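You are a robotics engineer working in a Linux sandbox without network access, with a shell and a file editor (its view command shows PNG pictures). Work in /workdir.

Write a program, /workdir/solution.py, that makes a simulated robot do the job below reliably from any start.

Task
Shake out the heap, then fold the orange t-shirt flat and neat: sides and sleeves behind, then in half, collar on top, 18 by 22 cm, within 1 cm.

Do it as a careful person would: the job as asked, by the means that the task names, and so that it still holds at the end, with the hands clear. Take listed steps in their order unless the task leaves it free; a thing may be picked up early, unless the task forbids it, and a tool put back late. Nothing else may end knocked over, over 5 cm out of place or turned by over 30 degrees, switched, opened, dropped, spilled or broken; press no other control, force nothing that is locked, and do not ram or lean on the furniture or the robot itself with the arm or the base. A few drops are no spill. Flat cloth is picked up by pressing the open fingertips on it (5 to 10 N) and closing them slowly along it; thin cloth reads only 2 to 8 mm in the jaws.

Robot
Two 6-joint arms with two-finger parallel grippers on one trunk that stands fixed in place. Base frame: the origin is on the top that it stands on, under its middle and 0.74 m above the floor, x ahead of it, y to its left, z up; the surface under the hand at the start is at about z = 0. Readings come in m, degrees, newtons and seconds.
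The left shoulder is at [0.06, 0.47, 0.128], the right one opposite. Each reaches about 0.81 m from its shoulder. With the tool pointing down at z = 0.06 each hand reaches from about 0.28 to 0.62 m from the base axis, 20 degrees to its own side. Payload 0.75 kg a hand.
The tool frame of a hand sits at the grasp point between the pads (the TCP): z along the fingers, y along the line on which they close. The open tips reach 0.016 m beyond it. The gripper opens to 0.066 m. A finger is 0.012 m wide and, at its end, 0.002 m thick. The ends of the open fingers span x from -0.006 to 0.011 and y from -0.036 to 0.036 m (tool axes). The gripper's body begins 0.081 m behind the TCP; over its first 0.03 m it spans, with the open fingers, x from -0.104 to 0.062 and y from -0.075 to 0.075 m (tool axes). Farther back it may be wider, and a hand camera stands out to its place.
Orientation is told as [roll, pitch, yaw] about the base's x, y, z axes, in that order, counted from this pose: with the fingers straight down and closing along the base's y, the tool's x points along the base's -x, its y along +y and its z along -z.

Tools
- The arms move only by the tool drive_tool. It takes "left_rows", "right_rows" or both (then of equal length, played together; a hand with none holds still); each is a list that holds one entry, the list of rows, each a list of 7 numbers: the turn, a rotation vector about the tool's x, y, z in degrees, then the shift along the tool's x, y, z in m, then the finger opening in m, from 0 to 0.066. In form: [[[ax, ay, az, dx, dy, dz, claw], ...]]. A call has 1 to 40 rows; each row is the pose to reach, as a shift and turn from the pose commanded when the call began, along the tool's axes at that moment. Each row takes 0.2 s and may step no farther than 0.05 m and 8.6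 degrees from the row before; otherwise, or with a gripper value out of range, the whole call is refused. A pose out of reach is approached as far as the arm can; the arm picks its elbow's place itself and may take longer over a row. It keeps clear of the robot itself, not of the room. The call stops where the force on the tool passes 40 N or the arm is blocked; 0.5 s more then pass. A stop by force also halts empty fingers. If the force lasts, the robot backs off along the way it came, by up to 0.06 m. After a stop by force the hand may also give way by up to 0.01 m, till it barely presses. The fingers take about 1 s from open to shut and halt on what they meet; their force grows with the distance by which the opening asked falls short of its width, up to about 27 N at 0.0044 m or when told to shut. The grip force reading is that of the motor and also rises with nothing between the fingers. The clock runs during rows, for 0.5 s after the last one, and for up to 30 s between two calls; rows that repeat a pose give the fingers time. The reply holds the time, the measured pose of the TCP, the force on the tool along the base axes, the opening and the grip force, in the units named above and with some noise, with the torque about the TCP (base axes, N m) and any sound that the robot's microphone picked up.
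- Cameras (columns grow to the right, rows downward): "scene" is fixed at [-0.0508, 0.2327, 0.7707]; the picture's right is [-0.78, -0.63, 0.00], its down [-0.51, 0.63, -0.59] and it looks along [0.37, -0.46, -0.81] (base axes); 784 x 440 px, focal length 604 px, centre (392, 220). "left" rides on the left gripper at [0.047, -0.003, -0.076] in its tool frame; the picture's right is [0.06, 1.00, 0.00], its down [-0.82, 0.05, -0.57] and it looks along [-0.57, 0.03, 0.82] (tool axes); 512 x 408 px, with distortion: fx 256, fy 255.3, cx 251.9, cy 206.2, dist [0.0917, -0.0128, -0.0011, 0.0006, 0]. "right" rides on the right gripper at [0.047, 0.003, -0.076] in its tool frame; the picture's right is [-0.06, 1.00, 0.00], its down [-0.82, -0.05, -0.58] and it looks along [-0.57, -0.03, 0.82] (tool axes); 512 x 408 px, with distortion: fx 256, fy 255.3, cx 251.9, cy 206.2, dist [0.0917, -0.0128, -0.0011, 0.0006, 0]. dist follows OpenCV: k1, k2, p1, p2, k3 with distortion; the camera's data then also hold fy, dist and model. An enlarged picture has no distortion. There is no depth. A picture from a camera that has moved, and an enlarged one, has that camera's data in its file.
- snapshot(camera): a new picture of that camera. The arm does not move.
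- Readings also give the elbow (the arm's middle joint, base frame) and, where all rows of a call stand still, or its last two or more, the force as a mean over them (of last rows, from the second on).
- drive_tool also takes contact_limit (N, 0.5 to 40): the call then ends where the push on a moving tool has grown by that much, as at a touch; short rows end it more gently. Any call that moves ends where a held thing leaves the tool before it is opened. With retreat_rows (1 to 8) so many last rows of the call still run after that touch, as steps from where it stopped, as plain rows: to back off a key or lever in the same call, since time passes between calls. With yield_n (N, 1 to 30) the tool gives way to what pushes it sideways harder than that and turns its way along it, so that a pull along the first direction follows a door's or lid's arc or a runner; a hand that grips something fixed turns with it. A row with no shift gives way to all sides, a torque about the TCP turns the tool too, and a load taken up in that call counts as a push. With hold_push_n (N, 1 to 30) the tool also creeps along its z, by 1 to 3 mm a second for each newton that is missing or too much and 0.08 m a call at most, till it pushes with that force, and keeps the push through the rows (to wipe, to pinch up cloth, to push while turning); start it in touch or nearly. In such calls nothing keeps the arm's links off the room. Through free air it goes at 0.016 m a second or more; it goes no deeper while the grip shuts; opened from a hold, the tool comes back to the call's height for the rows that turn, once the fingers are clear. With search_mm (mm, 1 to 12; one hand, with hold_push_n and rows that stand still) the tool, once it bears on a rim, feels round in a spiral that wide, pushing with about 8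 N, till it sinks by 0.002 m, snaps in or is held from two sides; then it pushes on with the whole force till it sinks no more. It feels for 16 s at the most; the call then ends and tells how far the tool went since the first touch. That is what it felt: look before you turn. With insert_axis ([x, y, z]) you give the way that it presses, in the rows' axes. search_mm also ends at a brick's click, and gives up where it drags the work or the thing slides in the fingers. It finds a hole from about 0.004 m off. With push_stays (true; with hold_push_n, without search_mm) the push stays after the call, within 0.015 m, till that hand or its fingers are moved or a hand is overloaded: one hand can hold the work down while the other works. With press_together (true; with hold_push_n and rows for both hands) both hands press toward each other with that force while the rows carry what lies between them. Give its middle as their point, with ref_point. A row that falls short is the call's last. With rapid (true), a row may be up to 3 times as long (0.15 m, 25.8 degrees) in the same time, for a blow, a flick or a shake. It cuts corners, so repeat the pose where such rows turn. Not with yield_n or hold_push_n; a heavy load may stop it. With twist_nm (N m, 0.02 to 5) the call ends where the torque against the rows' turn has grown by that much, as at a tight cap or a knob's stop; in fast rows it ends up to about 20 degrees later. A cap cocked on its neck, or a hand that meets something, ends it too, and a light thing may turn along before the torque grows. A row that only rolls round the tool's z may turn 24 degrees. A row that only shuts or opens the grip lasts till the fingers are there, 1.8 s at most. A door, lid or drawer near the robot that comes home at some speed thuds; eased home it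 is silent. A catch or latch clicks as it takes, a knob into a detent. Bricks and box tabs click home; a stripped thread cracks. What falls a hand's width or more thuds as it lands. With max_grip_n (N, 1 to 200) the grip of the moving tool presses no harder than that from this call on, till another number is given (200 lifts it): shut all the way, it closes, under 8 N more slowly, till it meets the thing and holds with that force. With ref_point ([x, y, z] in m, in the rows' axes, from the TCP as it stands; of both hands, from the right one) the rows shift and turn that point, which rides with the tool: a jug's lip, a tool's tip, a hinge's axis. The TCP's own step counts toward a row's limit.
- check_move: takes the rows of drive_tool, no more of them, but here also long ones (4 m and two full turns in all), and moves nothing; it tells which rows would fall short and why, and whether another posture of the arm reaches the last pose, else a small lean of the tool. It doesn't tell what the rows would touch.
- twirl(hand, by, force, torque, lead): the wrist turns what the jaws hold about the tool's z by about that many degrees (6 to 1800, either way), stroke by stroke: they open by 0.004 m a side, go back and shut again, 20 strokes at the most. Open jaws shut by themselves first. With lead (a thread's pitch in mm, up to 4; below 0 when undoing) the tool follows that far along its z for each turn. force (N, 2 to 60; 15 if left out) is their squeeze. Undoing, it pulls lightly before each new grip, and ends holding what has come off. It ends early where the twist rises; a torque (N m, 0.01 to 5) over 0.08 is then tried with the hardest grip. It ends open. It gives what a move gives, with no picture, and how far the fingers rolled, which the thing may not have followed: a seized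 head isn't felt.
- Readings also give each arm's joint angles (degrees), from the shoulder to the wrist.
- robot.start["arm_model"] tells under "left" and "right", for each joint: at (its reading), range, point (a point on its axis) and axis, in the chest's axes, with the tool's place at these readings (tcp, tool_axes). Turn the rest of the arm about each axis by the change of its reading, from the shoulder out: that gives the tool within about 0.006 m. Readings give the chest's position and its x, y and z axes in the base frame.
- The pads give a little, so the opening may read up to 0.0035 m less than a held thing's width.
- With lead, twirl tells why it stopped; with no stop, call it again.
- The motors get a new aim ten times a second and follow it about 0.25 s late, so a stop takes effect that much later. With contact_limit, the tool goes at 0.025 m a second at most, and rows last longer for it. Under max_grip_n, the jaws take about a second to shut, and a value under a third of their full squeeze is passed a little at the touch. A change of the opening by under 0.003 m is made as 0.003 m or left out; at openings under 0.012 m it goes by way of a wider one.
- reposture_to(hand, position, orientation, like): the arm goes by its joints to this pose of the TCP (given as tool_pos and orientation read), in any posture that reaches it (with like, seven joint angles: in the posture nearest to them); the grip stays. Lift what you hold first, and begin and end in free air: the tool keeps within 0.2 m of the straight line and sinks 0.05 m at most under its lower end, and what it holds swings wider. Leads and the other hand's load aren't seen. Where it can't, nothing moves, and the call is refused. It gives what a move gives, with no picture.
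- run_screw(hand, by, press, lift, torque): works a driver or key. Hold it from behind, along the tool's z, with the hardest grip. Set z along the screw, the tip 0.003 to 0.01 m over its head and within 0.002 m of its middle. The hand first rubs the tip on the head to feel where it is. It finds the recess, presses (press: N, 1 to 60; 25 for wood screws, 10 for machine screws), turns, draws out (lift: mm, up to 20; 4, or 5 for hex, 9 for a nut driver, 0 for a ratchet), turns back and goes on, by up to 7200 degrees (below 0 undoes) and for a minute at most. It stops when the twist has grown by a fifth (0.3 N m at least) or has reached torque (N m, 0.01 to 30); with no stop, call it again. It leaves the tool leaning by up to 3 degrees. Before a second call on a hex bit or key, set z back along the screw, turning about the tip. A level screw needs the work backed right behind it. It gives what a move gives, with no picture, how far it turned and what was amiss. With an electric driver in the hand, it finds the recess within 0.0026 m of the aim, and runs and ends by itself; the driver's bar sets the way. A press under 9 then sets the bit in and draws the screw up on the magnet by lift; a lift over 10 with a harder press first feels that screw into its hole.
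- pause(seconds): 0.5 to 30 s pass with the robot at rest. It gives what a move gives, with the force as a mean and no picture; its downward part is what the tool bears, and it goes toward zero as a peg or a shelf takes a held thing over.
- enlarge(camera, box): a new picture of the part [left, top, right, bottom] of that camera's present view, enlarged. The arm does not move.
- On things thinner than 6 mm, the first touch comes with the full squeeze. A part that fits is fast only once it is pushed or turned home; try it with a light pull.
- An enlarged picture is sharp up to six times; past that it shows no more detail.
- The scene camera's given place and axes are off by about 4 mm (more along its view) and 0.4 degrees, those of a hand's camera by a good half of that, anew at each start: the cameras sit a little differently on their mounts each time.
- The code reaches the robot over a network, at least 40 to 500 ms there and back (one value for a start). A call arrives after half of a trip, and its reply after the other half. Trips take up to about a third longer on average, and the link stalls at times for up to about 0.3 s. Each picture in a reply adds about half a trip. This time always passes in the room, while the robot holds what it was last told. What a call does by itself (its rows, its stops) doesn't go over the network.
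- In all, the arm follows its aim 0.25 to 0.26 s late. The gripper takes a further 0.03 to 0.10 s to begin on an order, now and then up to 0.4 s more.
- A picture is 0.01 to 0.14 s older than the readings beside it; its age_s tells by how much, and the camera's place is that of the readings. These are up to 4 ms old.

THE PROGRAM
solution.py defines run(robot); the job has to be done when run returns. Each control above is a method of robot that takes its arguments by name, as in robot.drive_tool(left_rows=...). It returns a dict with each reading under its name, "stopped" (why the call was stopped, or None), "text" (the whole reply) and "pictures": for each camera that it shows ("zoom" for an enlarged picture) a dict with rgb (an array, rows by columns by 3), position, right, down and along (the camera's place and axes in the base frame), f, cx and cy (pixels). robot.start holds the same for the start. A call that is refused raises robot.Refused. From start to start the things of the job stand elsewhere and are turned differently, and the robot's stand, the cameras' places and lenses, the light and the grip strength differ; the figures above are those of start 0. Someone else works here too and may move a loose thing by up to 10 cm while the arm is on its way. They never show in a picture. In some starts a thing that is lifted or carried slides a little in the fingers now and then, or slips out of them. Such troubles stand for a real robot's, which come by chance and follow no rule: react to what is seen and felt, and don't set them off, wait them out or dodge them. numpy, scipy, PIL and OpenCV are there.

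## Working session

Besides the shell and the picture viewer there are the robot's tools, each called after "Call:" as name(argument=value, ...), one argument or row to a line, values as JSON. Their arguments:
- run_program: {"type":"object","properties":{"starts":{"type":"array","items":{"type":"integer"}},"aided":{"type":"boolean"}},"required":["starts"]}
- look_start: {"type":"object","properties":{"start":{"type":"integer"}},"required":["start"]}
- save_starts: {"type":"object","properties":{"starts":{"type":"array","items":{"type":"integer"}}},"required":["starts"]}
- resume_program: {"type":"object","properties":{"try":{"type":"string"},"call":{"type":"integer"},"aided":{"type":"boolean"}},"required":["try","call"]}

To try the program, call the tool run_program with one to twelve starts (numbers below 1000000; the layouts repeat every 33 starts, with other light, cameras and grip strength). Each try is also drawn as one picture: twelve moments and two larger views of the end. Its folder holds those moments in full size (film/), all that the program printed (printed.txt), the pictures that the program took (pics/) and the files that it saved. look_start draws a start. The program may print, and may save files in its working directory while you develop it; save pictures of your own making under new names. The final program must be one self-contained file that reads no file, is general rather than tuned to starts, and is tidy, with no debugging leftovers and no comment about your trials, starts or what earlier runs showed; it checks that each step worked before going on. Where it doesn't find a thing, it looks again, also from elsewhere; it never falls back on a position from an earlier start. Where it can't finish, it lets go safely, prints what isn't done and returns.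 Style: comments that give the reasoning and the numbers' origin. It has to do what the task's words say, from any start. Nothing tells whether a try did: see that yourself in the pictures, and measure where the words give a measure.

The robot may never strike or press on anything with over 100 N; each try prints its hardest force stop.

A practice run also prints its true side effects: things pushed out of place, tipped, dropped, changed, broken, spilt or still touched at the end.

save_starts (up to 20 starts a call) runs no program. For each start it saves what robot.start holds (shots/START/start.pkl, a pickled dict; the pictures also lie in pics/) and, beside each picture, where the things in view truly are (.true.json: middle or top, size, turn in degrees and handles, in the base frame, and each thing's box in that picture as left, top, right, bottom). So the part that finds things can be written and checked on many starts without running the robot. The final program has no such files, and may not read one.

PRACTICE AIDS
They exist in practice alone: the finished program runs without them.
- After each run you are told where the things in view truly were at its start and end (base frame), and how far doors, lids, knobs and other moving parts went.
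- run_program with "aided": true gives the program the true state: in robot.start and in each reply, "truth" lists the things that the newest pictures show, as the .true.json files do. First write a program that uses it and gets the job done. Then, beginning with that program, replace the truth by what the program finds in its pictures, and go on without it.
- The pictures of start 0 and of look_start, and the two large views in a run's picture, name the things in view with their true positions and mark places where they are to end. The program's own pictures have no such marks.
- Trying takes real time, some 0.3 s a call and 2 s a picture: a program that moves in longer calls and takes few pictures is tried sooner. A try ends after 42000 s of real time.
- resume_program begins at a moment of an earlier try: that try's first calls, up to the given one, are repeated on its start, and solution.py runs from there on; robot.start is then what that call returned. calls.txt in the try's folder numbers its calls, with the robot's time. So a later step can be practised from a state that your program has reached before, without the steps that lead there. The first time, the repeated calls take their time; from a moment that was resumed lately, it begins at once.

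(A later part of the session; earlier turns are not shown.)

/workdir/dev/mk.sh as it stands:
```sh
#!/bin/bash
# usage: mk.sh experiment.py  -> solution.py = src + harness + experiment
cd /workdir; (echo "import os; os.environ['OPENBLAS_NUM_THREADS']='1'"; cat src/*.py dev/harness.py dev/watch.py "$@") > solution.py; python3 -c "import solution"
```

```bash
cd /workdir; cat src/f_shape.py src/e_eyes.py; cat dev/snaps.py dev/wid.py
```

```text
# ---------------------------------------------------------------- the shirt's shape

def outline(mask):
    rim = max(cv2.findContours(mask.astype(np.uint8), cv2.RETR_EXTERNAL, cv2.CHAIN_APPROX_NONE)[0], key=len)
    return MAP.place(rim[:, 0, ::-1])


def far_ends(sight, toward=None):
    """For each hand a spot just inside an end of the outline, and the way outward.

    The ends are the two farthest apart, or else those farthest along toward and its mirror image.
    """
    rim, cells = outline(sight.mask), MAP.xy[sight.mask]
    if toward is None:
        apart = np.linalg.norm(rim[:, None] - rim[None], axis=2)
        ends = sorted(rim[list(np.unravel_index(apart.argmax(), apart.shape))], key=lambda end: -end[1])
    else:
        ends = [rim[np.argmax(rim @ np.multiply(toward, (1, SIGN[side])))] for side in SIDES]
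    found = {}
    for side, end in zip(SIDES, ends):
        outward = SIGN[side] * unit(ends[0] - ends[1])
        tip = ((end - cells) @ outward < 0.03) & (np.linalg.norm(cells - end, axis=1) < 0.05)
        found[side] = cells[tip].mean(0), outward
    return found


def line_fit(t, values):
    """Slope and intercept of a line through most of the points."""
    weight = np.ones(len(t))
    for _ in range(5):
        line = np.polyfit(t, values, 1, w=weight)
        weight = 1 / np.hypot(1, (values - np.polyval(line, t)) / 0.003)
    return line


class Layout:
    """Coordinates on a shirt whose hem lies away from the robot, folded or not.

    u runs from the hem toward the collar, v from midway between the sides to the robot's left.
    The sides' edges below the sleeves give the direction. `crooked` is how far those edges and
    the hem are from three sides of a rectangle.
    """

    def __init__(self, sight):
        self.sight, self.points = sight, MAP.xy[sight.mask]
        rim = outline(sight.mask)
        left, right = (rim[np.argmax(rim @ [1.0, 0.5 * SIGN[side]])] for side in SIDES)
        self.set_axes((left + right) / 2, across(unit(left - right + [0.0, 1e-6])))
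        us, shares = np.arange(0.03, 0.18, 0.004), np.linspace(-0.8, 0.8, 15)
        for _ in range(3):
            lines = np.array([line_fit(us, SIGN[side] * self.edge(side, us)) for side in SIDES])
            self.half = np.polyval(lines[0] - lines[1], us.mean()) / 2
            slope, middle = lines.mean(0)
            hem = np.median(self.hem(middle + shares * self.half))
            self.set_axes(self.xy(hem, middle), unit(self.u + slope * self.v))
        self.length = self.cells[:, 0].max()
        errors = [self.edge(side, us) - self.half for side in SIDES] + [self.hem(shares * self.half)]
        self.crooked = max(np.percentile(np.abs(error), 85) for error in errors)

    def set_axes(self, origin, u):
        self.origin, self.u, self.v = origin, u, -across(u)
        self.cells = self.uv(self.points)

    def square(self):
        """Turns the axes halfway toward square with the hem, which centres the collar if the body lies sheared."""
        vs = np.linspace(-0.8, 0.8, 15) * self.half
        self.set_axes(self.origin, unit(self.u - line_fit(vs, self.hem(vs))[0] / 2 * self.v))

    def align(self, side, half):
        """Lays the axes along the crease on that side, half inside it."""
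        us = np.arange(0.03, 0.36, 0.004)
        slope, edge = line_fit(us, SIGN[side] * self.edge(side, us))
        self.set_axes(self.xy(0.0, edge - SIGN[side] * half), unit(self.u + slope * self.v))

    def uv(self, xy):
        return (xy - self.origin) @ np.array([self.u, self.v]).T

    def xy(self, u, v):
        return self.origin + np.multiply.outer(u, self.u) + np.multiply.outer(v, self.v)

    def extent(self, axis, sign, places):
        """How far the cloth goes along one axis, at these places on the other; 0 where there is none."""
        found = [sign * self.cells[np.abs(self.cells[:, 1 - axis] - place) < 0.002, axis] for place in np.ravel(places)]
        return np.reshape([f.max() + MAP.cell / 4 if len(f) else 0.0 for f in found], np.shape(places))

    def edge(self, side, u):
        return self.extent(1, SIGN[side], u)

    def top(self, v):
        return self.extent(0, 1, v)

    def hem(self, v):
        return -self.extent(0, -1, v)

    def overhang(self, side):
        """How far anything sticks out beyond the line of that side."""
        return (SIGN[side] * self.cells[:, 1]).max() - self.half

    def size(self):
        """Width and length: midway between the mean extents and the smallest rectangle round it all."""
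        us, vs = np.linspace(0.15, 0.85, 15) * self.length, np.linspace(-0.75, 0.75, 15) * self.half
        means = np.mean(self.edge("left", us) + self.edge("right", us)), np.mean(self.top(vs) - self.hem(vs))
        _, sides, turn = cv2.minAreaRect(self.cells.astype(np.float32))
        return (np.add(means, sides[::-1] if abs(np.cos(np.radians(turn))) > 0.707 else sides)) / 2

    def shows_front(self):
        """The front's white print covers about 25 cm2 on the middle line; glare whitens the sleeves."""
        return (np.abs(self.uv(MAP.xy[self.sight.white])[:, 1]) < 0.04).sum() * MAP.cell ** 2 > 0.0018

    def cuff(self, side):
        """The outer corner of a sleeve, as u and distance from the middle."""
        cells = self.cells[self.cells[:, 0] > 0.18] * [1.0, SIGN[side]]
        reach = cells @ [0.25, 1.0]
        return cells[reach > reach.max() - 0.004].mean(0)

    def seam(self, side, v):
        """The u at which a turned-down shoulder begins at that distance from the middle, or None.

        Its seam stands as a roll 0.03 m wide and 0.01 m above the body, and slopes by about 0.55.
        """
        us, vs = np.arange(0.06, self.length - 0.03, 0.002), v + np.linspace(-0.012, 0.024, 10)
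        heights = MAP.at(self.sight.height, self.xy(*np.broadcast_arrays(us[None], SIGN[side] * vs[:, None])))
        raised = np.clip(heights - np.median(heights[:, :25]), 0, 0.01)
        # The first step up on the way from the hem counts, so raised cloth already passed is a penalty.
        steps = ndimage.correlate1d(raised, np.repeat([-0.1, 0.1], 10), axis=1, mode="nearest")
        steps -= np.cumsum(raised, 1) / 50
        if np.median(steps.max(1)) < 0.003:
            return None
        return np.median(us[steps.argmax(1)] - 0.55 * (vs - v))

    def rucked(self, side, seam):
        """Whether the body has a wrinkle just before the shoulder's seam, where a finger would catch it."""
        us, vs = np.meshgrid(np.arange(-0.07, -0.015, 0.002), np.arange(0.06, 0.125, 0.002))
        before = MAP.at(self.sight.height, self.xy(seam + us + 0.55 * (vs - 0.105), SIGN[side] * vs))
        return np.percentile(before, 85) - np.median(self.sight.height[self.sight.mask][self.cells[:, 0] < 0.11]) > 0.001


class Eyes:
    """Surveys of the table with both hands' cameras and the scene camera."""

    # Places and orientations of the left hand, mirrored for the right: as high as the wrist's range
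    # allows, and such that the fingers hide another part of the table each time.
    STANDS = [((0.20, 0.30, 0.355), (0, 6, -70)), ((0.20, 0.14, 0.38), (-20, 12, 0)),
              ((0.33, 0.13, 0.31), (-15, 10, 0)), ((0.42, 0.17, 0.27), (0, 0, -115))]

    def __init__(self, hands):
        self.hands, self.calibration, self.calibrated = hands, Calibration(hands.arms), False

    def stand(self, number, side, aside=0.0):
        position, orientation = self.STANDS[number]
        return (np.add(position, (0, aside, 0)) * (1, SIGN[side], 1),
                np.multiply(orientation, (SIGN[side], 1, SIGN[side])))

    def go(self, number, aside=0.0):
        goals = {side: self.stand(number, side, aside) for side in SIDES}
        self.hands.travel({side: pose(p, attitude(*o)) for side, (p, o) in goals.items()}, true=False)
        for side in sorted(self.hands.unsure):
            self.hands.place(side, *goals[side])

    def look(self):
        """Surveys the table; if that shows no shirt, again from farther out to the sides."""
        for aside in (0.0, 0.05, 0.10):
            self.views = []
            for number in range(len(self.STANDS)):
                self.go(number, aside)
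                self.views += [self.hands.view(camera) for camera in SIDES + ("scene",) * (number == 0)]
            self.matches = self.calibration.update(self.views, not self.calibrated or aside > 0)
            self.calibrated, self.sight = True, Sight(self.views)
            if self.sight.area > 0.012:         # less than half of what the heap covers
                return self.sight
        raise Unfinished("the shirt is not to be seen")

    def moved(self):
        """Whether the scene camera finds the shirt clearly better elsewhere than at the last look.

        The arms' shadows change its colours, but not the fine detail of its rim, seams and weave.
        A pinch forgives 0.007 m. Where the arms hide the shirt, all places match about equally.
        """
        then, now = next(view for view in self.views if view.camera == "scene"), self.hands.view("scene")
        now.true, span = then.true, round(0.12 / MAP.cell)
        old, new = (texture(*view.on_table(MAP, CLOTH), MAP.cell)[0] for view in (then, now))
        match = cv2.matchTemplate(np.pad(new, span), old * grown(self.sight.mask, 0.004), cv2.TM_CCORR)
        near = np.hypot(*(np.indices(match.shape) - span)) * MAP.cell <= 0.007
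        return match[near].max() < 0.75 * match[~near].max()

def snaps(P,hands,eyes,job):
    now=dict(step=None,L=None)
    def snap(tag,cams=('left',)):
        if now['step'] is None: return
        vs=[hands.view(c) for c in cams]; t=P.truth[0]; uv=lambda p:(now['L'].uv(np.array(p)[...,:2])*1000).round().astype(int).tolist()
        log('SNAP',now['step'],tag,'hands',uv([tips(hands.where(s)) for s in SIDES]),'own',uv(t['own_corners']),'neck',uv(t['neck']),'corners',uv(t['corners']),'z',t['top_z'],'w',[hands.state[s+'_width'] for s in SIDES])
    choose=job.choose
    def ch(sight):
        step=choose(sight); name=step and step[0].__name__
        if now['step']: snap('end',())
        now['step']=name+(step[2][0] if name=='fold_side' else '') if name in('fold_side','fold_half') else None
        if now['step']: now['L']=step[1]
        return step
    job.choose=ch
    shut,let_go=hands.shut,hands.let_go
    def sh(slides):
        snap('down',()); r=shut(slides); snap('shut'); return r
    def lg(*a,**k):
        if k.get('strokes'): snap('held')
        let_go(*a,**k)
    hands.shut,hands.let_go=sh,lg
import sys,re,glob,numpy as np
np.set_printoptions(linewidth=220,suppress=True,precision=2)
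rows=[]
for run in sys.argv[1:]:
    R=[]
    for d in sorted(glob.glob(f'runs/{run}_start*')):
        txt=open(d+'/log.txt').read(); S={}
        for m in re.finditer(r'^STEP (\w+) half (\S+) len (\S+) .*size \[(.*?)\].*\nEDGES \[(.*?)\] \[(.*?)\] top \[(.*?)\]',txt,re.M):
            S[m[1]]=dict(half=float(m[2]),len=float(m[3]),size=np.array(m[4].split(),float)*1000,l=np.array(m[5].split(),float),r=np.array(m[6].split(),float),top=np.array(m[7].split(),float))
        if not all(k in S for k in('fold_sidel','fold_sider','fold_half','end')): continue
        a,b,c,e=(S[k] for k in('fold_sidel','fold_sider','fold_half','end'))
        w0=(a['l']+a['r'])[1:5].mean(); w1=(b['l']+b['r'])[1:5].mean(); t1=b['l'][7:10].mean()+b['r'][1:5].mean(); W=c['l']+c['r']
        R.append([int(d.split('start')[1]),w0,w1,t1,W[1:5].mean(),W[5:7].mean(),W[7:10].mean(),e['size'][0],c['len']*1000,c['top'][[0,-1]].mean(),e['size'][1]])
    R=np.array(R); print(run,'start w0 w1 top1 | hem2 mid2 top2 | W | len top L'); print(R.round().astype(int) if len(sys.argv)<3 else '',R.mean(0),R.std(0,ddof=1)); rows.append(R-R.mean(0))
R=np.vstack(rows); print(np.corrcoef(R[:,1:].T)); print(R.std(0))
for y,xs in ((4,[2]),(6,[3]),(7,[2,3]),(7,[4,5,6]),(7,[5]),(10,[8]),(10,[9])):
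    c,res,*_=np.linalg.lstsq(R[:,xs],R[:,y],rcond=None); print(y,xs,c,np.sqrt(res/len(R)))
```

```bash
cd /workdir; cp -r src /tmp/src_050; bash dev/mk.sh dev/snaps.py dev/x19.py; tail -5 solution.py
```

```text
        let_go(*a,**k)
    hands.shut,hands.let_go=sh,lg
def run(robot):
    P,hands,eyes=setup(robot); job=Job(hands,eyes); watch(P,hands,eyes,job); snaps(P,hands,eyes,job)
    work(job)
```

Call:
run_program(
  starts=[94,95,96,97,99,100,101,102,103,104,105,106],
  aided=true,
)

```text
start 94: the program ran to its end; ended at 539 s after 287 calls; force stops 0; side effects: none; picture: runs/050_start94/film.png
truly, at the start (base frame, m): orange t-shirt middle [0.29, -0.021, 0.032], its own corners (two of the hem, then the upper outer ends) [[0.212, -0.035, 0.001], [0.283, -0.018, 0.001], [0.352, -0.112, 0.001], [0.225, 0.049, 0.001]], the middle of its top edge [0.376, -0.032, 0.005], 21% lying open
truly, at the end (base frame, m): orange t-shirt middle [0.434, -0.003, 0.013], its own corners (two of the hem, then the upper outer ends) [[0.554, 0.016, 0.018], [0.549, -0.045, 0.014], [0.418, -0.033, 0.014], [0.405, -0.032, 0.028]], the middle of its top edge [0.5, -0.005, 0.006], 27% lying open
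The shirt is folded to 18.4 by 22.1 cm.

start 95: the program ran to its end; ended at 466 s after 281 calls; force stops 0; side effects: none; picture: runs/050_start95/film.png
truly, at the start (base frame, m): orange t-shirt middle [0.194, 0.043, 0.032], its own corners (two of the hem, then the upper outer ends) [[0.117, 0.022, 0.001], [0.187, 0.045, 0.001], [0.262, -0.044, 0.001], [0.125, 0.107, 0.001]], the middle of its top edge [0.281, 0.037, 0.005], 20% lying open
truly, at the end (base frame, m): orange t-shirt middle [0.418, 0.004, 0.012], its own corners (two of the hem, then the upper outer ends) [[0.525, 0.028, 0.01], [0.529, -0.03, 0.011], [0.407, -0.003, 0.005], [0.42, -0.04, 0.022]], the middle of its top edge [0.505, 0.005, 0.006], 27% lying open
The shirt is folded to 18.6 by 21.6 cm.

start 96: the program ran to its end; ended at 397 s after 261 calls; force stops 0; side effects: none; picture: runs/050_start96/film.png
truly, at the start (base frame, m): orange t-shirt middle [0.312, 0.037, 0.032], its own corners (two of the hem, then the upper outer ends) [[0.233, 0.046, 0.001], [0.306, 0.041, 0.001], [0.343, -0.07, 0.001], [0.271, 0.122, 0.001]], the middle of its top edge [0.39, -0.001, 0.005], 21% lying open
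truly, at the end (base frame, m): orange t-shirt middle [0.415, -0.011, 0.012], its own corners (two of the hem, then the upper outer ends) [[0.538, 0.029, 0.012], [0.54, -0.043, 0.011], [0.39, 0.003, 0.011], [0.407, -0.055, 0.02]], the middle of its top edge [0.488, -0.008, 0.006], 27% lying open
The shirt is folded to 18.2 by 22.5 cm.

start 97: the program ran to its end; ended at 403 s after 261 calls; force stops 0; side effects: none; picture: runs/050_start97/film.png
truly, at the start (base frame, m): orange t-shirt middle [0.287, 0.042, 0.032], its own corners (two of the hem, then the upper outer ends) [[0.208, 0.041, 0.001], [0.281, 0.046, 0.001], [0.332, -0.059, 0.001], [0.236, 0.122, 0.001]], the middle of its top edge [0.37, 0.015, 0.005], 21% lying open
truly, at the end (base frame, m): orange t-shirt middle [0.418, -0.01, 0.013], its own corners (two of the hem, then the upper outer ends) [[0.538, 0.011, 0.013], [0.54, -0.045, 0.015], [0.4, 0.001, 0.007], [0.394, -0.049, 0.023]], the middle of its top edge [0.49, -0.014, 0.006], 27% lying open
The shirt is folded to 18.2 by 22.3 cm.

start 99: the program ran to its end; ended at 464 s after 307 calls; force stops 0; side effects: none; picture: runs/050_start99/film.png
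truly, at the start (base frame, m): orange t-shirt middle [0.208, -0.078, 0.032], its own corners (two of the hem, then the upper outer ends) [[0.128, -0.077, 0.001], [0.201, -0.074, 0.001], [0.249, -0.18, 0.001], [0.159, 0.003, 0.001]], the middle of its top edge [0.29, -0.107, 0.005], 21% lying open
truly, at the end (base frame, m): orange t-shirt middle [0.402, 0.007, 0.012], its own corners (two of the hem, then the upper outer ends) [[0.527, 0.037, 0.012], [0.533, -0.007, 0.017], [0.376, 0.025, 0.013], [0.363, -0.015, 0.018]], the middle of its top edge [0.48, 0.007, 0.015], 28% lying open
The shirt is folded to 18.0 by 23.6 cm.
Not done: that is more than 1 cm off 18 by 22 cm.

start 100: the program ran to its end; ended at 483 s after 261 calls; force stops 0; side effects: none; picture: runs/050_start100/film.png
truly, at the start (base frame, m): orange t-shirt middle [0.302, 0.021, 0.032], its own corners (two of the hem, then the upper outer ends) [[0.228, -0.007, 0.001], [0.295, 0.022, 0.001], [0.379, -0.059, 0.001], [0.227, 0.078, 0.001]], the middle of its top edge [0.389, 0.024, 0.005], 21% lying open
truly, at the end (base frame, m): orange t-shirt middle [0.414, -0.015, 0.012], its own corners (two of the hem, then the upper outer ends) [[0.525, -0.016, 0.012], [0.536, -0.074, 0.016], [0.388, 0.021, 0.014], [0.401, -0.044, 0.013]], the middle of its top edge [0.493, -0.027, 0.008], 28% lying open
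The shirt is folded to 18.3 by 22.6 cm.

start 101: the program ran to its end; ended at 461 s after 312 calls; force stops 0; side effects: none; picture: runs/050_start101/film.png
truly, at the start (base frame, m): orange t-shirt middle [0.203, 0.095, 0.032], its own corners (two of the hem, then the upper outer ends) [[0.125, 0.08, 0.001], [0.196, 0.097, 0.001], [0.265, 0.003, 0.001], [0.138, 0.164, 0.001]], the middle of its top edge [0.289, 0.083, 0.005], 20% lying open
truly, at the end (base frame, m): orange t-shirt middle [0.411, -0.019, 0.013], its own corners (two of the hem, then the upper outer ends) [[0.52, 0.008, 0.014], [0.531, -0.051, 0.015], [0.385, 0.001, 0.017], [0.41, -0.068, 0.013]], the middle of its top edge [0.49, -0.028, 0.006], 26% lying open
The shirt is folded to 17.7 by 22.7 cm.

start 102: the program ran to its end; ended at 417 s after 261 calls; force stops 0; side effects: none; picture: runs/050_start102/film.png
truly, at the start (base frame, m): orange t-shirt middle [0.303, 0.026, 0.032], its own corners (two of the hem, then the upper outer ends) [[0.227, 0.002, 0.001], [0.295, 0.027, 0.001], [0.375, -0.058, 0.001], [0.23, 0.087, 0.001]], the middle of its top edge [0.389, 0.024, 0.005], 21% lying open
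truly, at the end (base frame, m): orange t-shirt middle [0.411, -0.005, 0.012], its own corners (two of the hem, then the upper outer ends) [[0.533, 0.027, 0.018], [0.531, -0.047, 0.012], [0.42, 0.001, 0.005], [0.397, -0.057, 0.015]], the middle of its top edge [0.49, -0.001, 0.006], 29% lying open
The shirt is folded to 18.8 by 22.4 cm.

start 103: the program ran to its end; ended at 416 s after 283 calls; force stops 0; side effects: none; picture: runs/050_start103/film.png
truly, at the start (base frame, m): orange t-shirt middle [0.304, -0.003, 0.032], its own corners (two of the hem, then the upper outer ends) [[0.225, -0.01, 0.001], [0.297, 0.001, 0.001], [0.356, -0.1, 0.001], [0.247, 0.073, 0.001]], the middle of its top edge [0.388, -0.023, 0.005], 21% lying open
truly, at the end (base frame, m): orange t-shirt middle [0.405, -0.008, 0.012], its own corners (two of the hem, then the upper outer ends) [[0.525, 0.018, 0.013], [0.539, -0.044, 0.018], [0.348, 0.02, 0.011], [0.388, -0.052, 0.014]], the middle of its top edge [0.469, -0.018, 0.006], 29% lying open
The shirt is folded to 18.4 by 23.1 cm.
Not done: that is more than 1 cm off 18 by 22 cm.

start 104: the program ran to its end; ended at 474 s after 261 calls; force stops 0; side effects: none; picture: runs/050_start104/film.png
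truly, at the start (base frame, m): orange t-shirt middle [0.22, 0.104, 0.032], its own corners (two of the hem, then the upper outer ends) [[0.144, 0.127, 0.001], [0.215, 0.109, 0.001], [0.232, -0.006, 0.001], [0.195, 0.195, 0.001]], the middle of its top edge [0.291, 0.054, 0.005], 20% lying open
truly, at the end (base frame, m): orange t-shirt middle [0.417, -0.006, 0.013], its own corners (two of the hem, then the upper outer ends) [[0.537, 0.03, 0.012], [0.531, -0.012, 0.014], [0.404, -0.019, 0.005], [0.408, -0.033, 0.027]], the middle of its top edge [0.497, 0.009, 0.006], 27% lying open
The shirt is folded to 18.5 by 22.4 cm.

start 105: the program ran to its end; ended at 173 s after 94 calls; force stops 0; side effects: none; picture: runs/050_start105/film.png
truly, at the start (base frame, m): orange t-shirt middle [0.315, -0.018, 0.032], its own corners (two of the hem, then the upper outer ends) [[0.236, -0.023, 0.001], [0.308, -0.014, 0.001], [0.365, -0.116, 0.001], [0.259, 0.059, 0.001]], the middle of its top edge [0.399, -0.04, 0.005], 20% lying open
truly, at the end (base frame, m): orange t-shirt middle [0.3, -0.002, 0.004], its own corners (two of the hem, then the upper outer ends) [[0.504, 0.172, 0.011], [0.534, -0.139, 0.004], [0.24, -0.233, 0.007], [0.196, 0.207, 0.003]], the middle of its top edge [0.118, -0.023, 0.002], 94% lying open
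Not done: the shirt lies open but face up, so it is not folded.

start 106: the program ran to its end; ended at 452 s after 285 calls; force stops 0; side effects: none; picture: runs/050_start106/film.png
truly, at the start (base frame, m): orange t-shirt middle [0.313, 0.021, 0.032], its own corners (two of the hem, then the upper outer ends) [[0.236, 0.004, 0.001], [0.306, 0.023, 0.001], [0.378, -0.069, 0.001], [0.247, 0.088, 0.001]], the middle of its top edge [0.4, 0.011, 0.005], 20% lying open
truly, at the end (base frame, m): orange t-shirt middle [0.415, -0.003, 0.012], its own corners (two of the hem, then the upper outer ends) [[0.533, 0.01, 0.015], [0.537, -0.037, 0.023], [0.379, 0.034, 0.013], [0.407, -0.05, 0.013]], the middle of its top edge [0.49, 0.0, 0.006], 28% lying open
The shirt is folded to 18.2 by 22.7 cm.
```

```bash
cd /workdir; python3 dev/wid.py 050; python3 dev/sizes.py 050; grep -E '^STEP' runs/050_start105/log.txt | cut -c1-200; cat dev/sizes.py dev/tops.py
```

```text
050 start w0 w1 top1 | hem2 mid2 top2 | W | len top L
[[100 314 232 230 175 172 171 183 439 426 226]
 [101 310 230 224 168 165 164 177 441 413 227]
 [102 314 240 240 182 182 178 188 433 421 224]
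 [103 312 238 233 176 174 170 184 426 414 231]
 [104 316 247 246 174 171 173 185 435 425 224]
 [106 313 238 242 173 170 172 182 433 414 227]
 [ 94 315 240 228 179 178 174 184 427 406 221]
 [ 95 314 240 235 174 174 175 186 435 413 216]
 [ 96 316 241 242 172 172 166 182 429 416 225]
 [ 97 318 243 235 176 172 172 182 428 418 223]
 [ 99 314 252 236 176 174 164 180 423 388 236]] [ 99.73 314.27 240.09 235.52 174.98 173.18 170.61 183.   431.73 414.14 225.45] [ 3.9   1.95  5.91  6.71  3.82  4.35  4.62  2.97  5.62 10.41  5.16]
[[ 1.    0.51  0.48  0.32  0.26  0.32  0.37 -0.3   0.25 -0.39]
 [ 0.51  1.    0.59  0.34  0.32  0.01  0.2  -0.67 -0.47  0.22]
 [ 0.48  0.59  1.    0.18  0.16  0.28  0.44 -0.21  0.19  0.01]
 [ 0.32  0.34  0.18  1.    0.97  0.71  0.76 -0.43  0.01 -0.14]
 [ 0.26  0.32  0.16  0.97  1.    0.67  0.78 -0.44 -0.06 -0.17]
 [ 0.32  0.01  0.28  0.71  0.67  1.    0.9   0.11  0.49 -0.66]
 [ 0.37  0.2   0.44  0.76  0.78  0.9   1.   -0.07  0.4  -0.5 ]
 [-0.3  -0.67 -0.21 -0.43 -0.44  0.11 -0.07  1.    0.62 -0.38]
 [ 0.25 -0.47  0.19  0.01 -0.06  0.49  0.4   0.62  1.   -0.49]
 [-0.39  0.22  0.01 -0.14 -0.17 -0.66 -0.5  -0.38 -0.49  1.  ]]
[3.72 1.86 5.63 6.39 3.64 4.15 4.4  2.83 5.36 9.92 4.92]
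4 [2] [0.22] [3.43]
6 [3] [0.19] [4.22]
7 [2, 3] [-0.04  0.22] [2.52]
7 [4, 5, 6] [-0.6   0.69  0.49] [0.94]
7 [5] [0.53] [1.78]
10 [8] [-0.35] [4.56]
10 [9] [-0.24] [4.3]
c2c W L | rect of true corners W L | mine W L | mask rect | mask mean | z
050_10 |  177  216 |  179  222 |  183  226 |  186  232 |  181  221 | 33
050_10 |  167  215 |  172  218 |  177  227 |  179  233 |  174  220 | 38
050_10 |  179  218 |  182  220 |  188  224 |  191  232 |  185  216 | 36
050_10 |  171  224 |  175  229 |  184  231 |  186  238 |  183  224 | 36
050_10 |  169  216 |  172  219 |  185  224 |  187  229 |  183  220 | 34
050_10 |  172  219 |  176  219 |  182  227 |  184  230 |  180  223 | 33
050_94 |  179  212 |  181  215 |  184  221 |  185  227 |  182  214 | 38
050_95 |  179  209 |  183  212 |  186  216 |  188  218 |  184  213 | 40
050_96 |  180  217 |  187  217 |  182  225 |  185  229 |  180  221 | 34
050_97 |  173  219 |  180  220 |  182  223 |  184  228 |  180  217 | 39
050_99 |  173  223 |  177  226 |  180  236 |  182  242 |  178  229 | 38
[174.5 216.9 178.6 219.7 183.  225.4 185.2 230.7 180.8 220.1  36.3]
[4.4 4.2 4.4 4.6 2.9 4.9 3.1 5.8 2.9 4.4 2.4]
4 minus c2c [8.5 8.5] [3.7 2.5] minus rect [4.4 5.7] [4.3 2.6]
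6 minus c2c [10.7 13.8] [3.6 3.2] minus rect [ 6.6 11. ] [4.2 3. ]
8 minus c2c [6.3 3.1] [3.8 2.7] minus rect [2.3 0.3] [4.3 3. ]
STEP shake_out half 0.072 len 0.232 crooked 0.035 at [ 0.385 -0.107] turn 49.9 over 0.014 0.003 size [0.148 0.222] white 23 rect [0.159 0.241]
STEP stretch half 0.157 len 0.300 crooked 0.006 at [ 0.533 -0.022] turn 6.8 over 0.074 0.097 size [0.411 0.294] white 1564 rect [0.296 0.488]
STEP open_collar half 0.155 len 0.291 crooked 0.004 at [ 0.55  -0.002] turn -1.5 over 0.078 0.094 size [0.407 0.29 ] white 1519 rect [0.293 0.484]
STEP fail half 0.153 len 0.413 crooked 0.006 at [0.518 0.019] turn -4.5 over 0.079 0.088 size [0.411 0.41 ] white 954 rect [0.417 0.473]
import sys; sys.path.insert(0,'/workdir/dev')
from lib import *
np.set_printoptions(precision=1)
R=[]
print('c2c W L | rect of true corners W L | mine W L | mask rect | mask mean | z')
for f in sorted(sum([glob.glob(f'runs/{r}_start*/look*_end.pkl')+glob.glob(f'runs/{r}_start*/look*_pat?.pkl') for r in sys.argv[1:]],[])):
    t=pickle.load(open(f,'rb'))['truth']
    if not t: continue
    S=sight_of(f); L=Layout(S); c=np.array(t[0]['corners'])[:,:2]; d=np.linalg.norm(c-np.roll(c,1,0),axis=1); c2c=sorted([(d[0]+d[2])/2,(d[1]+d[3])/2])
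    us,vs=np.linspace(0.15,0.85,15)*L.length,np.linspace(-0.75,0.75,15)*L.half
    row=np.r_[c2c,sorted(cv2.minAreaRect(c.astype(np.float32))[1]),L.size(),sorted(cv2.minAreaRect(L.cells.astype(np.float32))[1]),np.mean(L.edge('left',us)+L.edge('right',us)),np.mean(L.top(vs)-L.hem(vs)),t[0]['top_z']]*1000
    R.append(row); print(f[5:16].replace('start',''),*['%4.0f %4.0f'%tuple(row[i:i+2]) for i in range(0,10,2)],int(row[-1]),sep=' | ')
R=np.array(R); print(R.mean(0),R.std(0),sep='\n')
for k in (4,6,8): print(k,'minus c2c',(R[:,k:k+2]-R[:,:2]).mean(0),(R[:,k:k+2]-R[:,:2]).std(0),'minus rect',(R[:,k:k+2]-R[:,2:4]).mean(0),(R[:,k:k+2]-R[:,2:4]).std(0))
import sys; sys.path.insert(0,'/workdir/dev')
from lib import *
# tops.py tag views cols run_start...
ims=[]
for n in sys.argv[4:]:
    r,s=n.split('_'); fs=sorted(glob.glob(f'runs/{r}_start{s}/look*{sys.argv[1]}*.pkl'))
    if not fs: continue
    vs,t=load_look(fs[-1]); c=np.array(t[0]['corners'])[:,:2].mean(0) if t else np.array([0.42,0.0])
    for k in sys.argv[2].split(','):
        g=Grid(0.0009,(c[0]-0.14,c[0]+0.14),(c[1]-0.12,c[1]+0.12)); rgb,u=vs[int(k)].on_table(g,0.025); im=u8(rgb*(150/np.median(rgb[...,1])))
        L=im[...,1].astype(np.float32); im=u8(im*0.9+(1.0*(L-blur(L,0.012/g.cell)))[...,None])
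        if t: cv2.circle(im,tuple(g.index(t[0]['neck'][:2]).round().astype(int)[::-1].tolist()),3,(255,0,255),-1)
        cv2.putText(im,n+(f" z{t[0]['top_z']*1000:.0f}" if t else ''),(3,12),0,0.45,(0,0,0)); ims.append(im)
tile(ims,int(sys.argv[3]))
```

View /workdir/runs/050_start105/film.png

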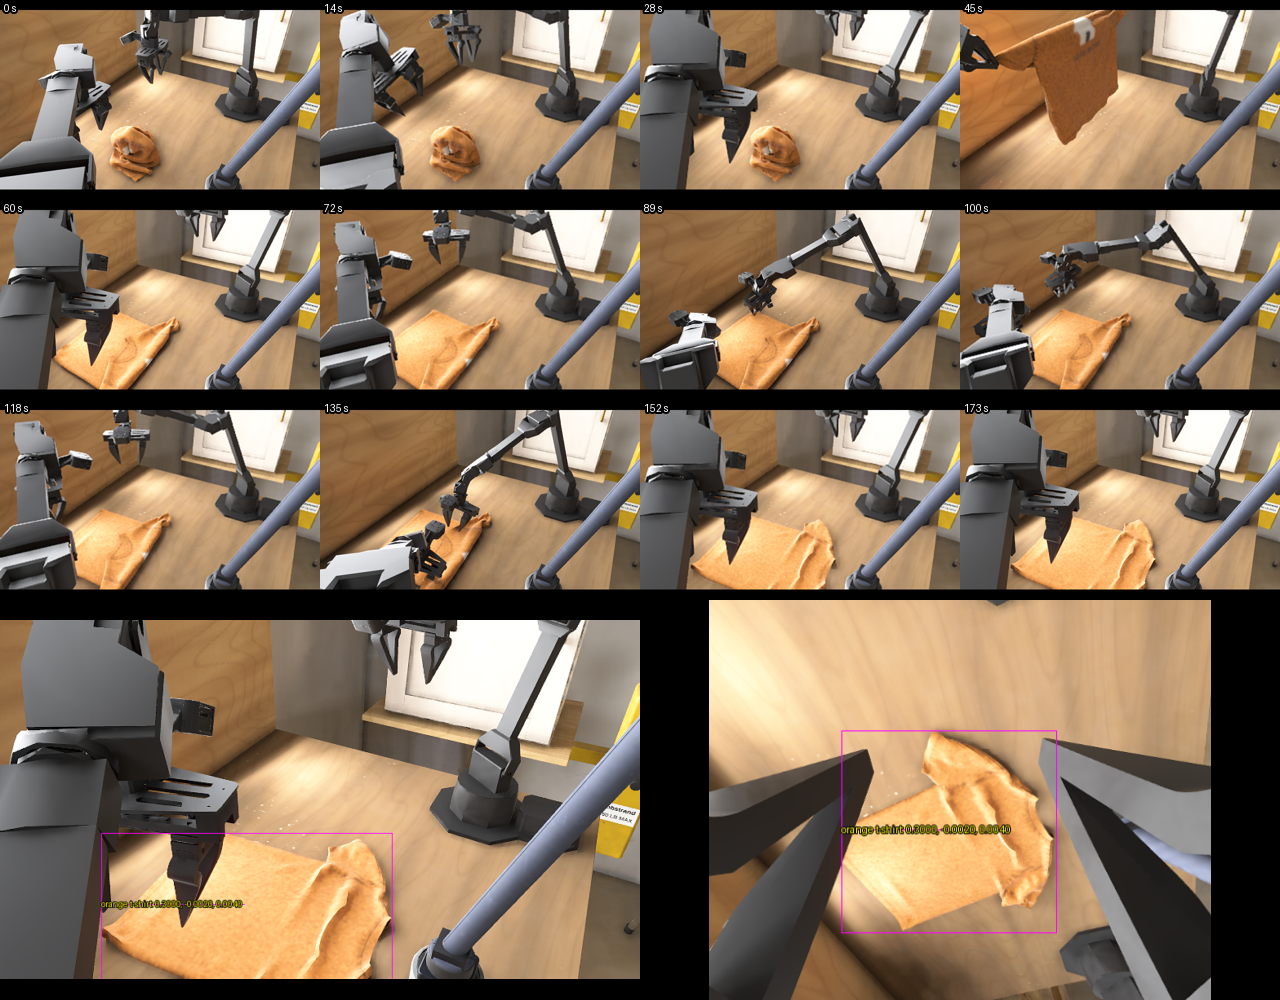

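```bash
cd /workdir; cat src/d_see.py; cat dev/lib.py; ls runs/050_start105/*.pkl
```

```text
# ---------------------------------------------------------------- seeing the shirt

MAP = Grid(0.002, (0.03, 0.60), (-0.402, 0.402))
CLOTH = 0.004                             # the height of the shirt's edge over the table
POLE = 0.045                              # the radius of the trunk's foot


def grown(mask, metres):
    return cv2.dilate(mask.astype(np.uint8), disc(metres / MAP.cell)) > 0


def shrunk(mask, metres):
    return ~grown(~mask, metres)


def opened(mask, metres):
    """Without the parts narrower than twice that."""
    return grown(shrunk(mask, metres), metres)


def closed(mask, metres):
    """With the gaps narrower than twice that filled."""
    count = round(metres / MAP.cell) + 1
    return shrunk(grown(np.pad(mask, count), metres), metres)[count:-count, count:-count]


def largest(mask):
    labels, count = ndimage.label(mask)
    return labels == 1 + np.argmax(np.bincount(labels.ravel())[1:]) if count else mask


def hull(mask):
    filled = np.zeros(mask.shape, np.uint8)
    if mask.any():
        cv2.fillConvexPoly(filled, cv2.convexHull(cv2.findNonZero(mask.astype(np.uint8))), 1)
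    return filled > 0


def wood_levels(colour, free):
    """The wood's colour, carried on smoothly under the shirt; None if too little wood shows."""
    colour, free = colour[1::3, 1::3], free[1::3, 1::3]
    x, y = np.moveaxis(MAP.xy[1::3, 1::3] - [0.3, 0.0], -1, 0)
    terms = np.dstack([np.ones(x.shape), x, y, x * x, x * y, y * y])
    if free.sum() < 150:
        return None

    def trend(values, wood):
        return terms @ np.linalg.solve(terms[wood].T @ terms[wood] + np.diag([0, 0.1, 0.1, 0.02, 0.02, 0.02]),
                                       terms[wood].T @ values[wood])

    # The shirt has less blue than the wood, so the palest cells are wood.
    yellow = colour[..., 0]
    wood = free & (yellow < np.percentile(yellow[free], 20) + 0.13)
    for _ in range(4):
        over = yellow - trend(yellow, wood)
        wood = free & (over < 0.08) & (over > -0.25)
        if wood.sum() < 50:
            return None
    smooth = trend(colour, wood)
    smooth += blur((colour - smooth) * wood[..., None], 4) / (blur(wood, 4)[..., None] + 0.02)
    return cv2.resize(smooth.astype(np.float32), MAP.shape[::-1])


def shirt_score(view, near, height=CLOTH):
    """For each cell 0 on wood, about 1 on the shirt and nan where hidden; and where it is white."""
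    rgb, clear = view.on_table(MAP, height)
    r, g, b = np.moveaxis(blur(np.log(rgb + 3), 0.6), -1, 0)
    colour = np.dstack([g - b, r - g, g])
    grey = grown(shrunk(r - b < 0.2, 0.004), 0.010)
    wood = wood_levels(colour, clear & ~grey & ~near)
    if wood is None:
        return np.full(MAP.shape, np.nan, np.float32), np.zeros(MAP.shape, bool)
    yellow, red, light = np.moveaxis(colour - wood, -1, 0)
    # log(green / blue) is 0.33 higher on the shirt, less where glare pales both. In strong light
    # the shirt's red and green reach the picture's ceiling: it is then brighter and less red.
    blown = 1.3 * np.clip(-red, 0, 0.15) * np.clip(light / 0.08, 0, 1)
    blown += near * np.clip(light - 0.05, 0, 0.18) * np.clip((0.10 - red) / 0.06, 0, 1)
    blown *= np.clip((np.exp(r) - 225) / 20, 0, 1)
    score = (np.maximum(yellow, 0) + blown) / np.clip(0.9 * wood[..., 0], 0.2, 0.33)
    white = clear & (r - b < 0.3) & (yellow + red < -0.15) & (light > -0.05)
    return np.where(clear & ~grey, score, np.nan).astype(np.float32), white


def relief(views):
    """The cloth's height in each cell: that at which the views agree best on its mottled weave."""
    heights, middle = np.arange(-0.002, 0.056, 0.002), 0.012
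    maps = [np.dstack(texture(*view.on_table(MAP, middle), MAP.cell)) for view in views]
    agreement = []
    for height in heights:
        total, squares, count = np.zeros((3, *MAP.shape), np.float32)
        for view, layers in zip(views, maps):
            # From one height to another, a view's map grows about the spot under its camera.
            scale = (view.true[2, 3] - height) / (view.true[2, 3] - middle)
            warp = np.c_[scale * np.eye(2), (1 - scale) * MAP.index(view.true[:2, 3])[::-1]]
            detail, weight = cv2.split(cv2.warpAffine(layers, warp, MAP.shape[::-1]))
            total, squares, count = total + detail, squares + detail ** 2, count + weight
        agreement.append(blur((total ** 2 - squares) / np.maximum(count * (count - 1), 1), 0.005 / MAP.cell))
    weight = np.exp((np.array(agreement) - np.max(agreement, 0)) / 0.01)
    return cv2.medianBlur((np.tensordot(heights, weight, 1) / weight.sum(0)).astype(np.float32), 5)


def steepness(views):
    """How sharply the colour changes from cell to cell: under 0.03 on wood, over 0.05 at the shirt's rim."""
    total, count = 0.0, 0.0
    for view in views:
        rgb, clear = view.on_table(MAP, CLOTH)
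        r, g, b = np.moveaxis(blur(np.log(rgb + 3), 0.8), -1, 0)
        clear = shrunk(clear & ~shrunk(r - b < 0.2, 0.004), 0.008)
        total = total + clear * sum(np.hypot(*np.gradient(layer)) for layer in (g - b, r - g, 0.3 * g))
        count = count + clear
    return total / np.maximum(count, 1)


class Sight:
    """The shirt's footprint and height from several views.

    A single view smears what is high over the table behind it, so a cell counts as shirt only if
    two views in three show it so. Each round finds what the rim encloses; the next keeps that out
    of the wood's model, and in the end the shirt is looked for there alone.
    """

    def __init__(self, views):
        near, steep = np.zeros(MAP.shape, bool), steepness(views)
        rim = opened(steep > max(0.036, 1.5 * np.median(steep)), 0.002)
        foot = np.linalg.norm(MAP.xy, axis=2) < POLE + 0.015
        for number in range(3):
            scores, white = map(np.array, zip(*(shirt_score(view, hull(near) if number == 1 else near) for view in views)))
            seen = np.isfinite(scores).sum(0)
            ranked = np.sort(np.nan_to_num(scores, nan=9.0), 0)
            self.score = np.where(seen >= 2, np.take_along_axis(ranked, seen[None] // 3, 0)[0], 0.0)
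            if number < 2:
                sure = largest(opened(self.score > 0.6, 0.004))
                near = opened(ndimage.binary_fill_holes(closed(rim | sure | foot, 0.004)) & ~foot, 0.006)
                near = grown(ndimage.binary_propagation(sure & near, mask=near), 0.004)
        # A blurred edge lies where the score is half of what the cloth beside it has.
        level = np.clip(0.5 * cv2.dilate(blur(self.score, 1.0), disc(0.008 / MAP.cell)), 0.22, 0.6)
        cloth = largest(closed(opened(near & (self.score > level), 0.004), 0.006))
        self.white = opened(white.sum(0) >= np.maximum(2, seen / 2), 0.004) & near & closed(cloth, 0.05)
        self.mask = ndimage.binary_fill_holes(cloth | (grown(self.white, 0.012) & closed(cloth, 0.05)))
        self.near, self.area = near, self.mask.sum() * MAP.cell ** 2
        self.height = relief(views) * self.mask
import glob, sys, pickle, time
sys.path.insert(0,'/workdir/dev')
for _f in sorted(glob.glob('/workdir/src/*.py')): exec(compile(open(_f).read(),_f,'exec'))
from vis import grid as tile
np.set_printoptions(precision=3,suppress=True,linewidth=190)
def mkview(d):
    h=d['cam']
    if h=='scene': return View(h,d['pic'])
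    v=View(h,d['pic'],np.radians(d['read'][h+'_joint angles'])[JOINTS]); v.mask_fingers(pose(d['read'][h+'_tool_pos'],attitude(*d['read'][h+'_orientation']))); return v
def u8(a): return np.clip(a,0,255).astype(np.uint8)
def cm(v,lo,hi): return cv2.applyColorMap(u8((np.nan_to_num(v,nan=lo)-lo)/(hi-lo)*255),cv2.COLORMAP_TURBO)[:,:,::-1].copy()
exec(open('/workdir/dev/harness.py').read())
def sight_of(f):
    import os
    c='/tmp/sights/'+f.replace('/','_'); os.makedirs('/tmp/sights',exist_ok=True)
    if not os.path.exists(c): pickle.dump(Sight(load_look(f)[0]).__dict__,open(c,'wb'))
    s=Sight.__new__(Sight); s.__dict__=pickle.load(open(c,'rb')); return s
def load_snap(f):
    import os
    d=pickle.load(open(f,'rb')); d['views']=load_look(f)[0]
    st=pickle.load(open(sorted(glob.glob(os.path.dirname(f)+'/state/*.pkl'))[0],'rb'))['start']
    c=Calibration({s:Arm(st,s) for s in SIDES}); c.mean=d['mean']
    for v in d['views']: c.place(v)
    return d
runs/050_start105/look015_shake_out.pkl
runs/050_start105/look040_stretch.pkl
runs/050_start105/look066_open_collar.pkl
runs/050_start105/look093_fail.pkl
runs/050_start105/moves.pkl
```

```bash
cd /workdir; python3 dev/tops.py end 5 4 050_94 050_95 050_96 050_97 050_99 050_100 050_101 050_102 050_103 050_104 050_106; ls -la /tmp/m.png; cat dev/hview.py
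```

```text
-rw-r--r-- 1 agent agent 1490516 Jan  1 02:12 /tmp/m.png
import sys; sys.path.insert(0,'/workdir/dev')
from lib import *
# hview.py tag cols run_start...
ims=[]
for n in sys.argv[3:]:
    r,s=n.split('_')
    for f in sorted(glob.glob(f'runs/{r}_start{s}/look*{sys.argv[1]}*.pkl')):
        S=sight_of(f); t=pickle.load(open(f,'rb'))['truth']; c=MAP.xy[S.mask].mean(0); hx=0.14 if S.area<0.05 else 0.24
        g=Grid(0.001,(c[0]-hx,c[0]+hx),(c[1]-0.12,c[1]+0.12)); h=MAP.at(S.height,g.xy); im=cm(h,0,0.055)
        cv2.putText(im,n+(f" z{t[0]['top_z']*1000:.0f}" if t else '')+f' {np.percentile(S.height[S.mask],[50,90,99])*1000//1}',(3,12),0,0.4,(255,255,255)); ims.append(im)
tile(ims,int(sys.argv[2]))
```

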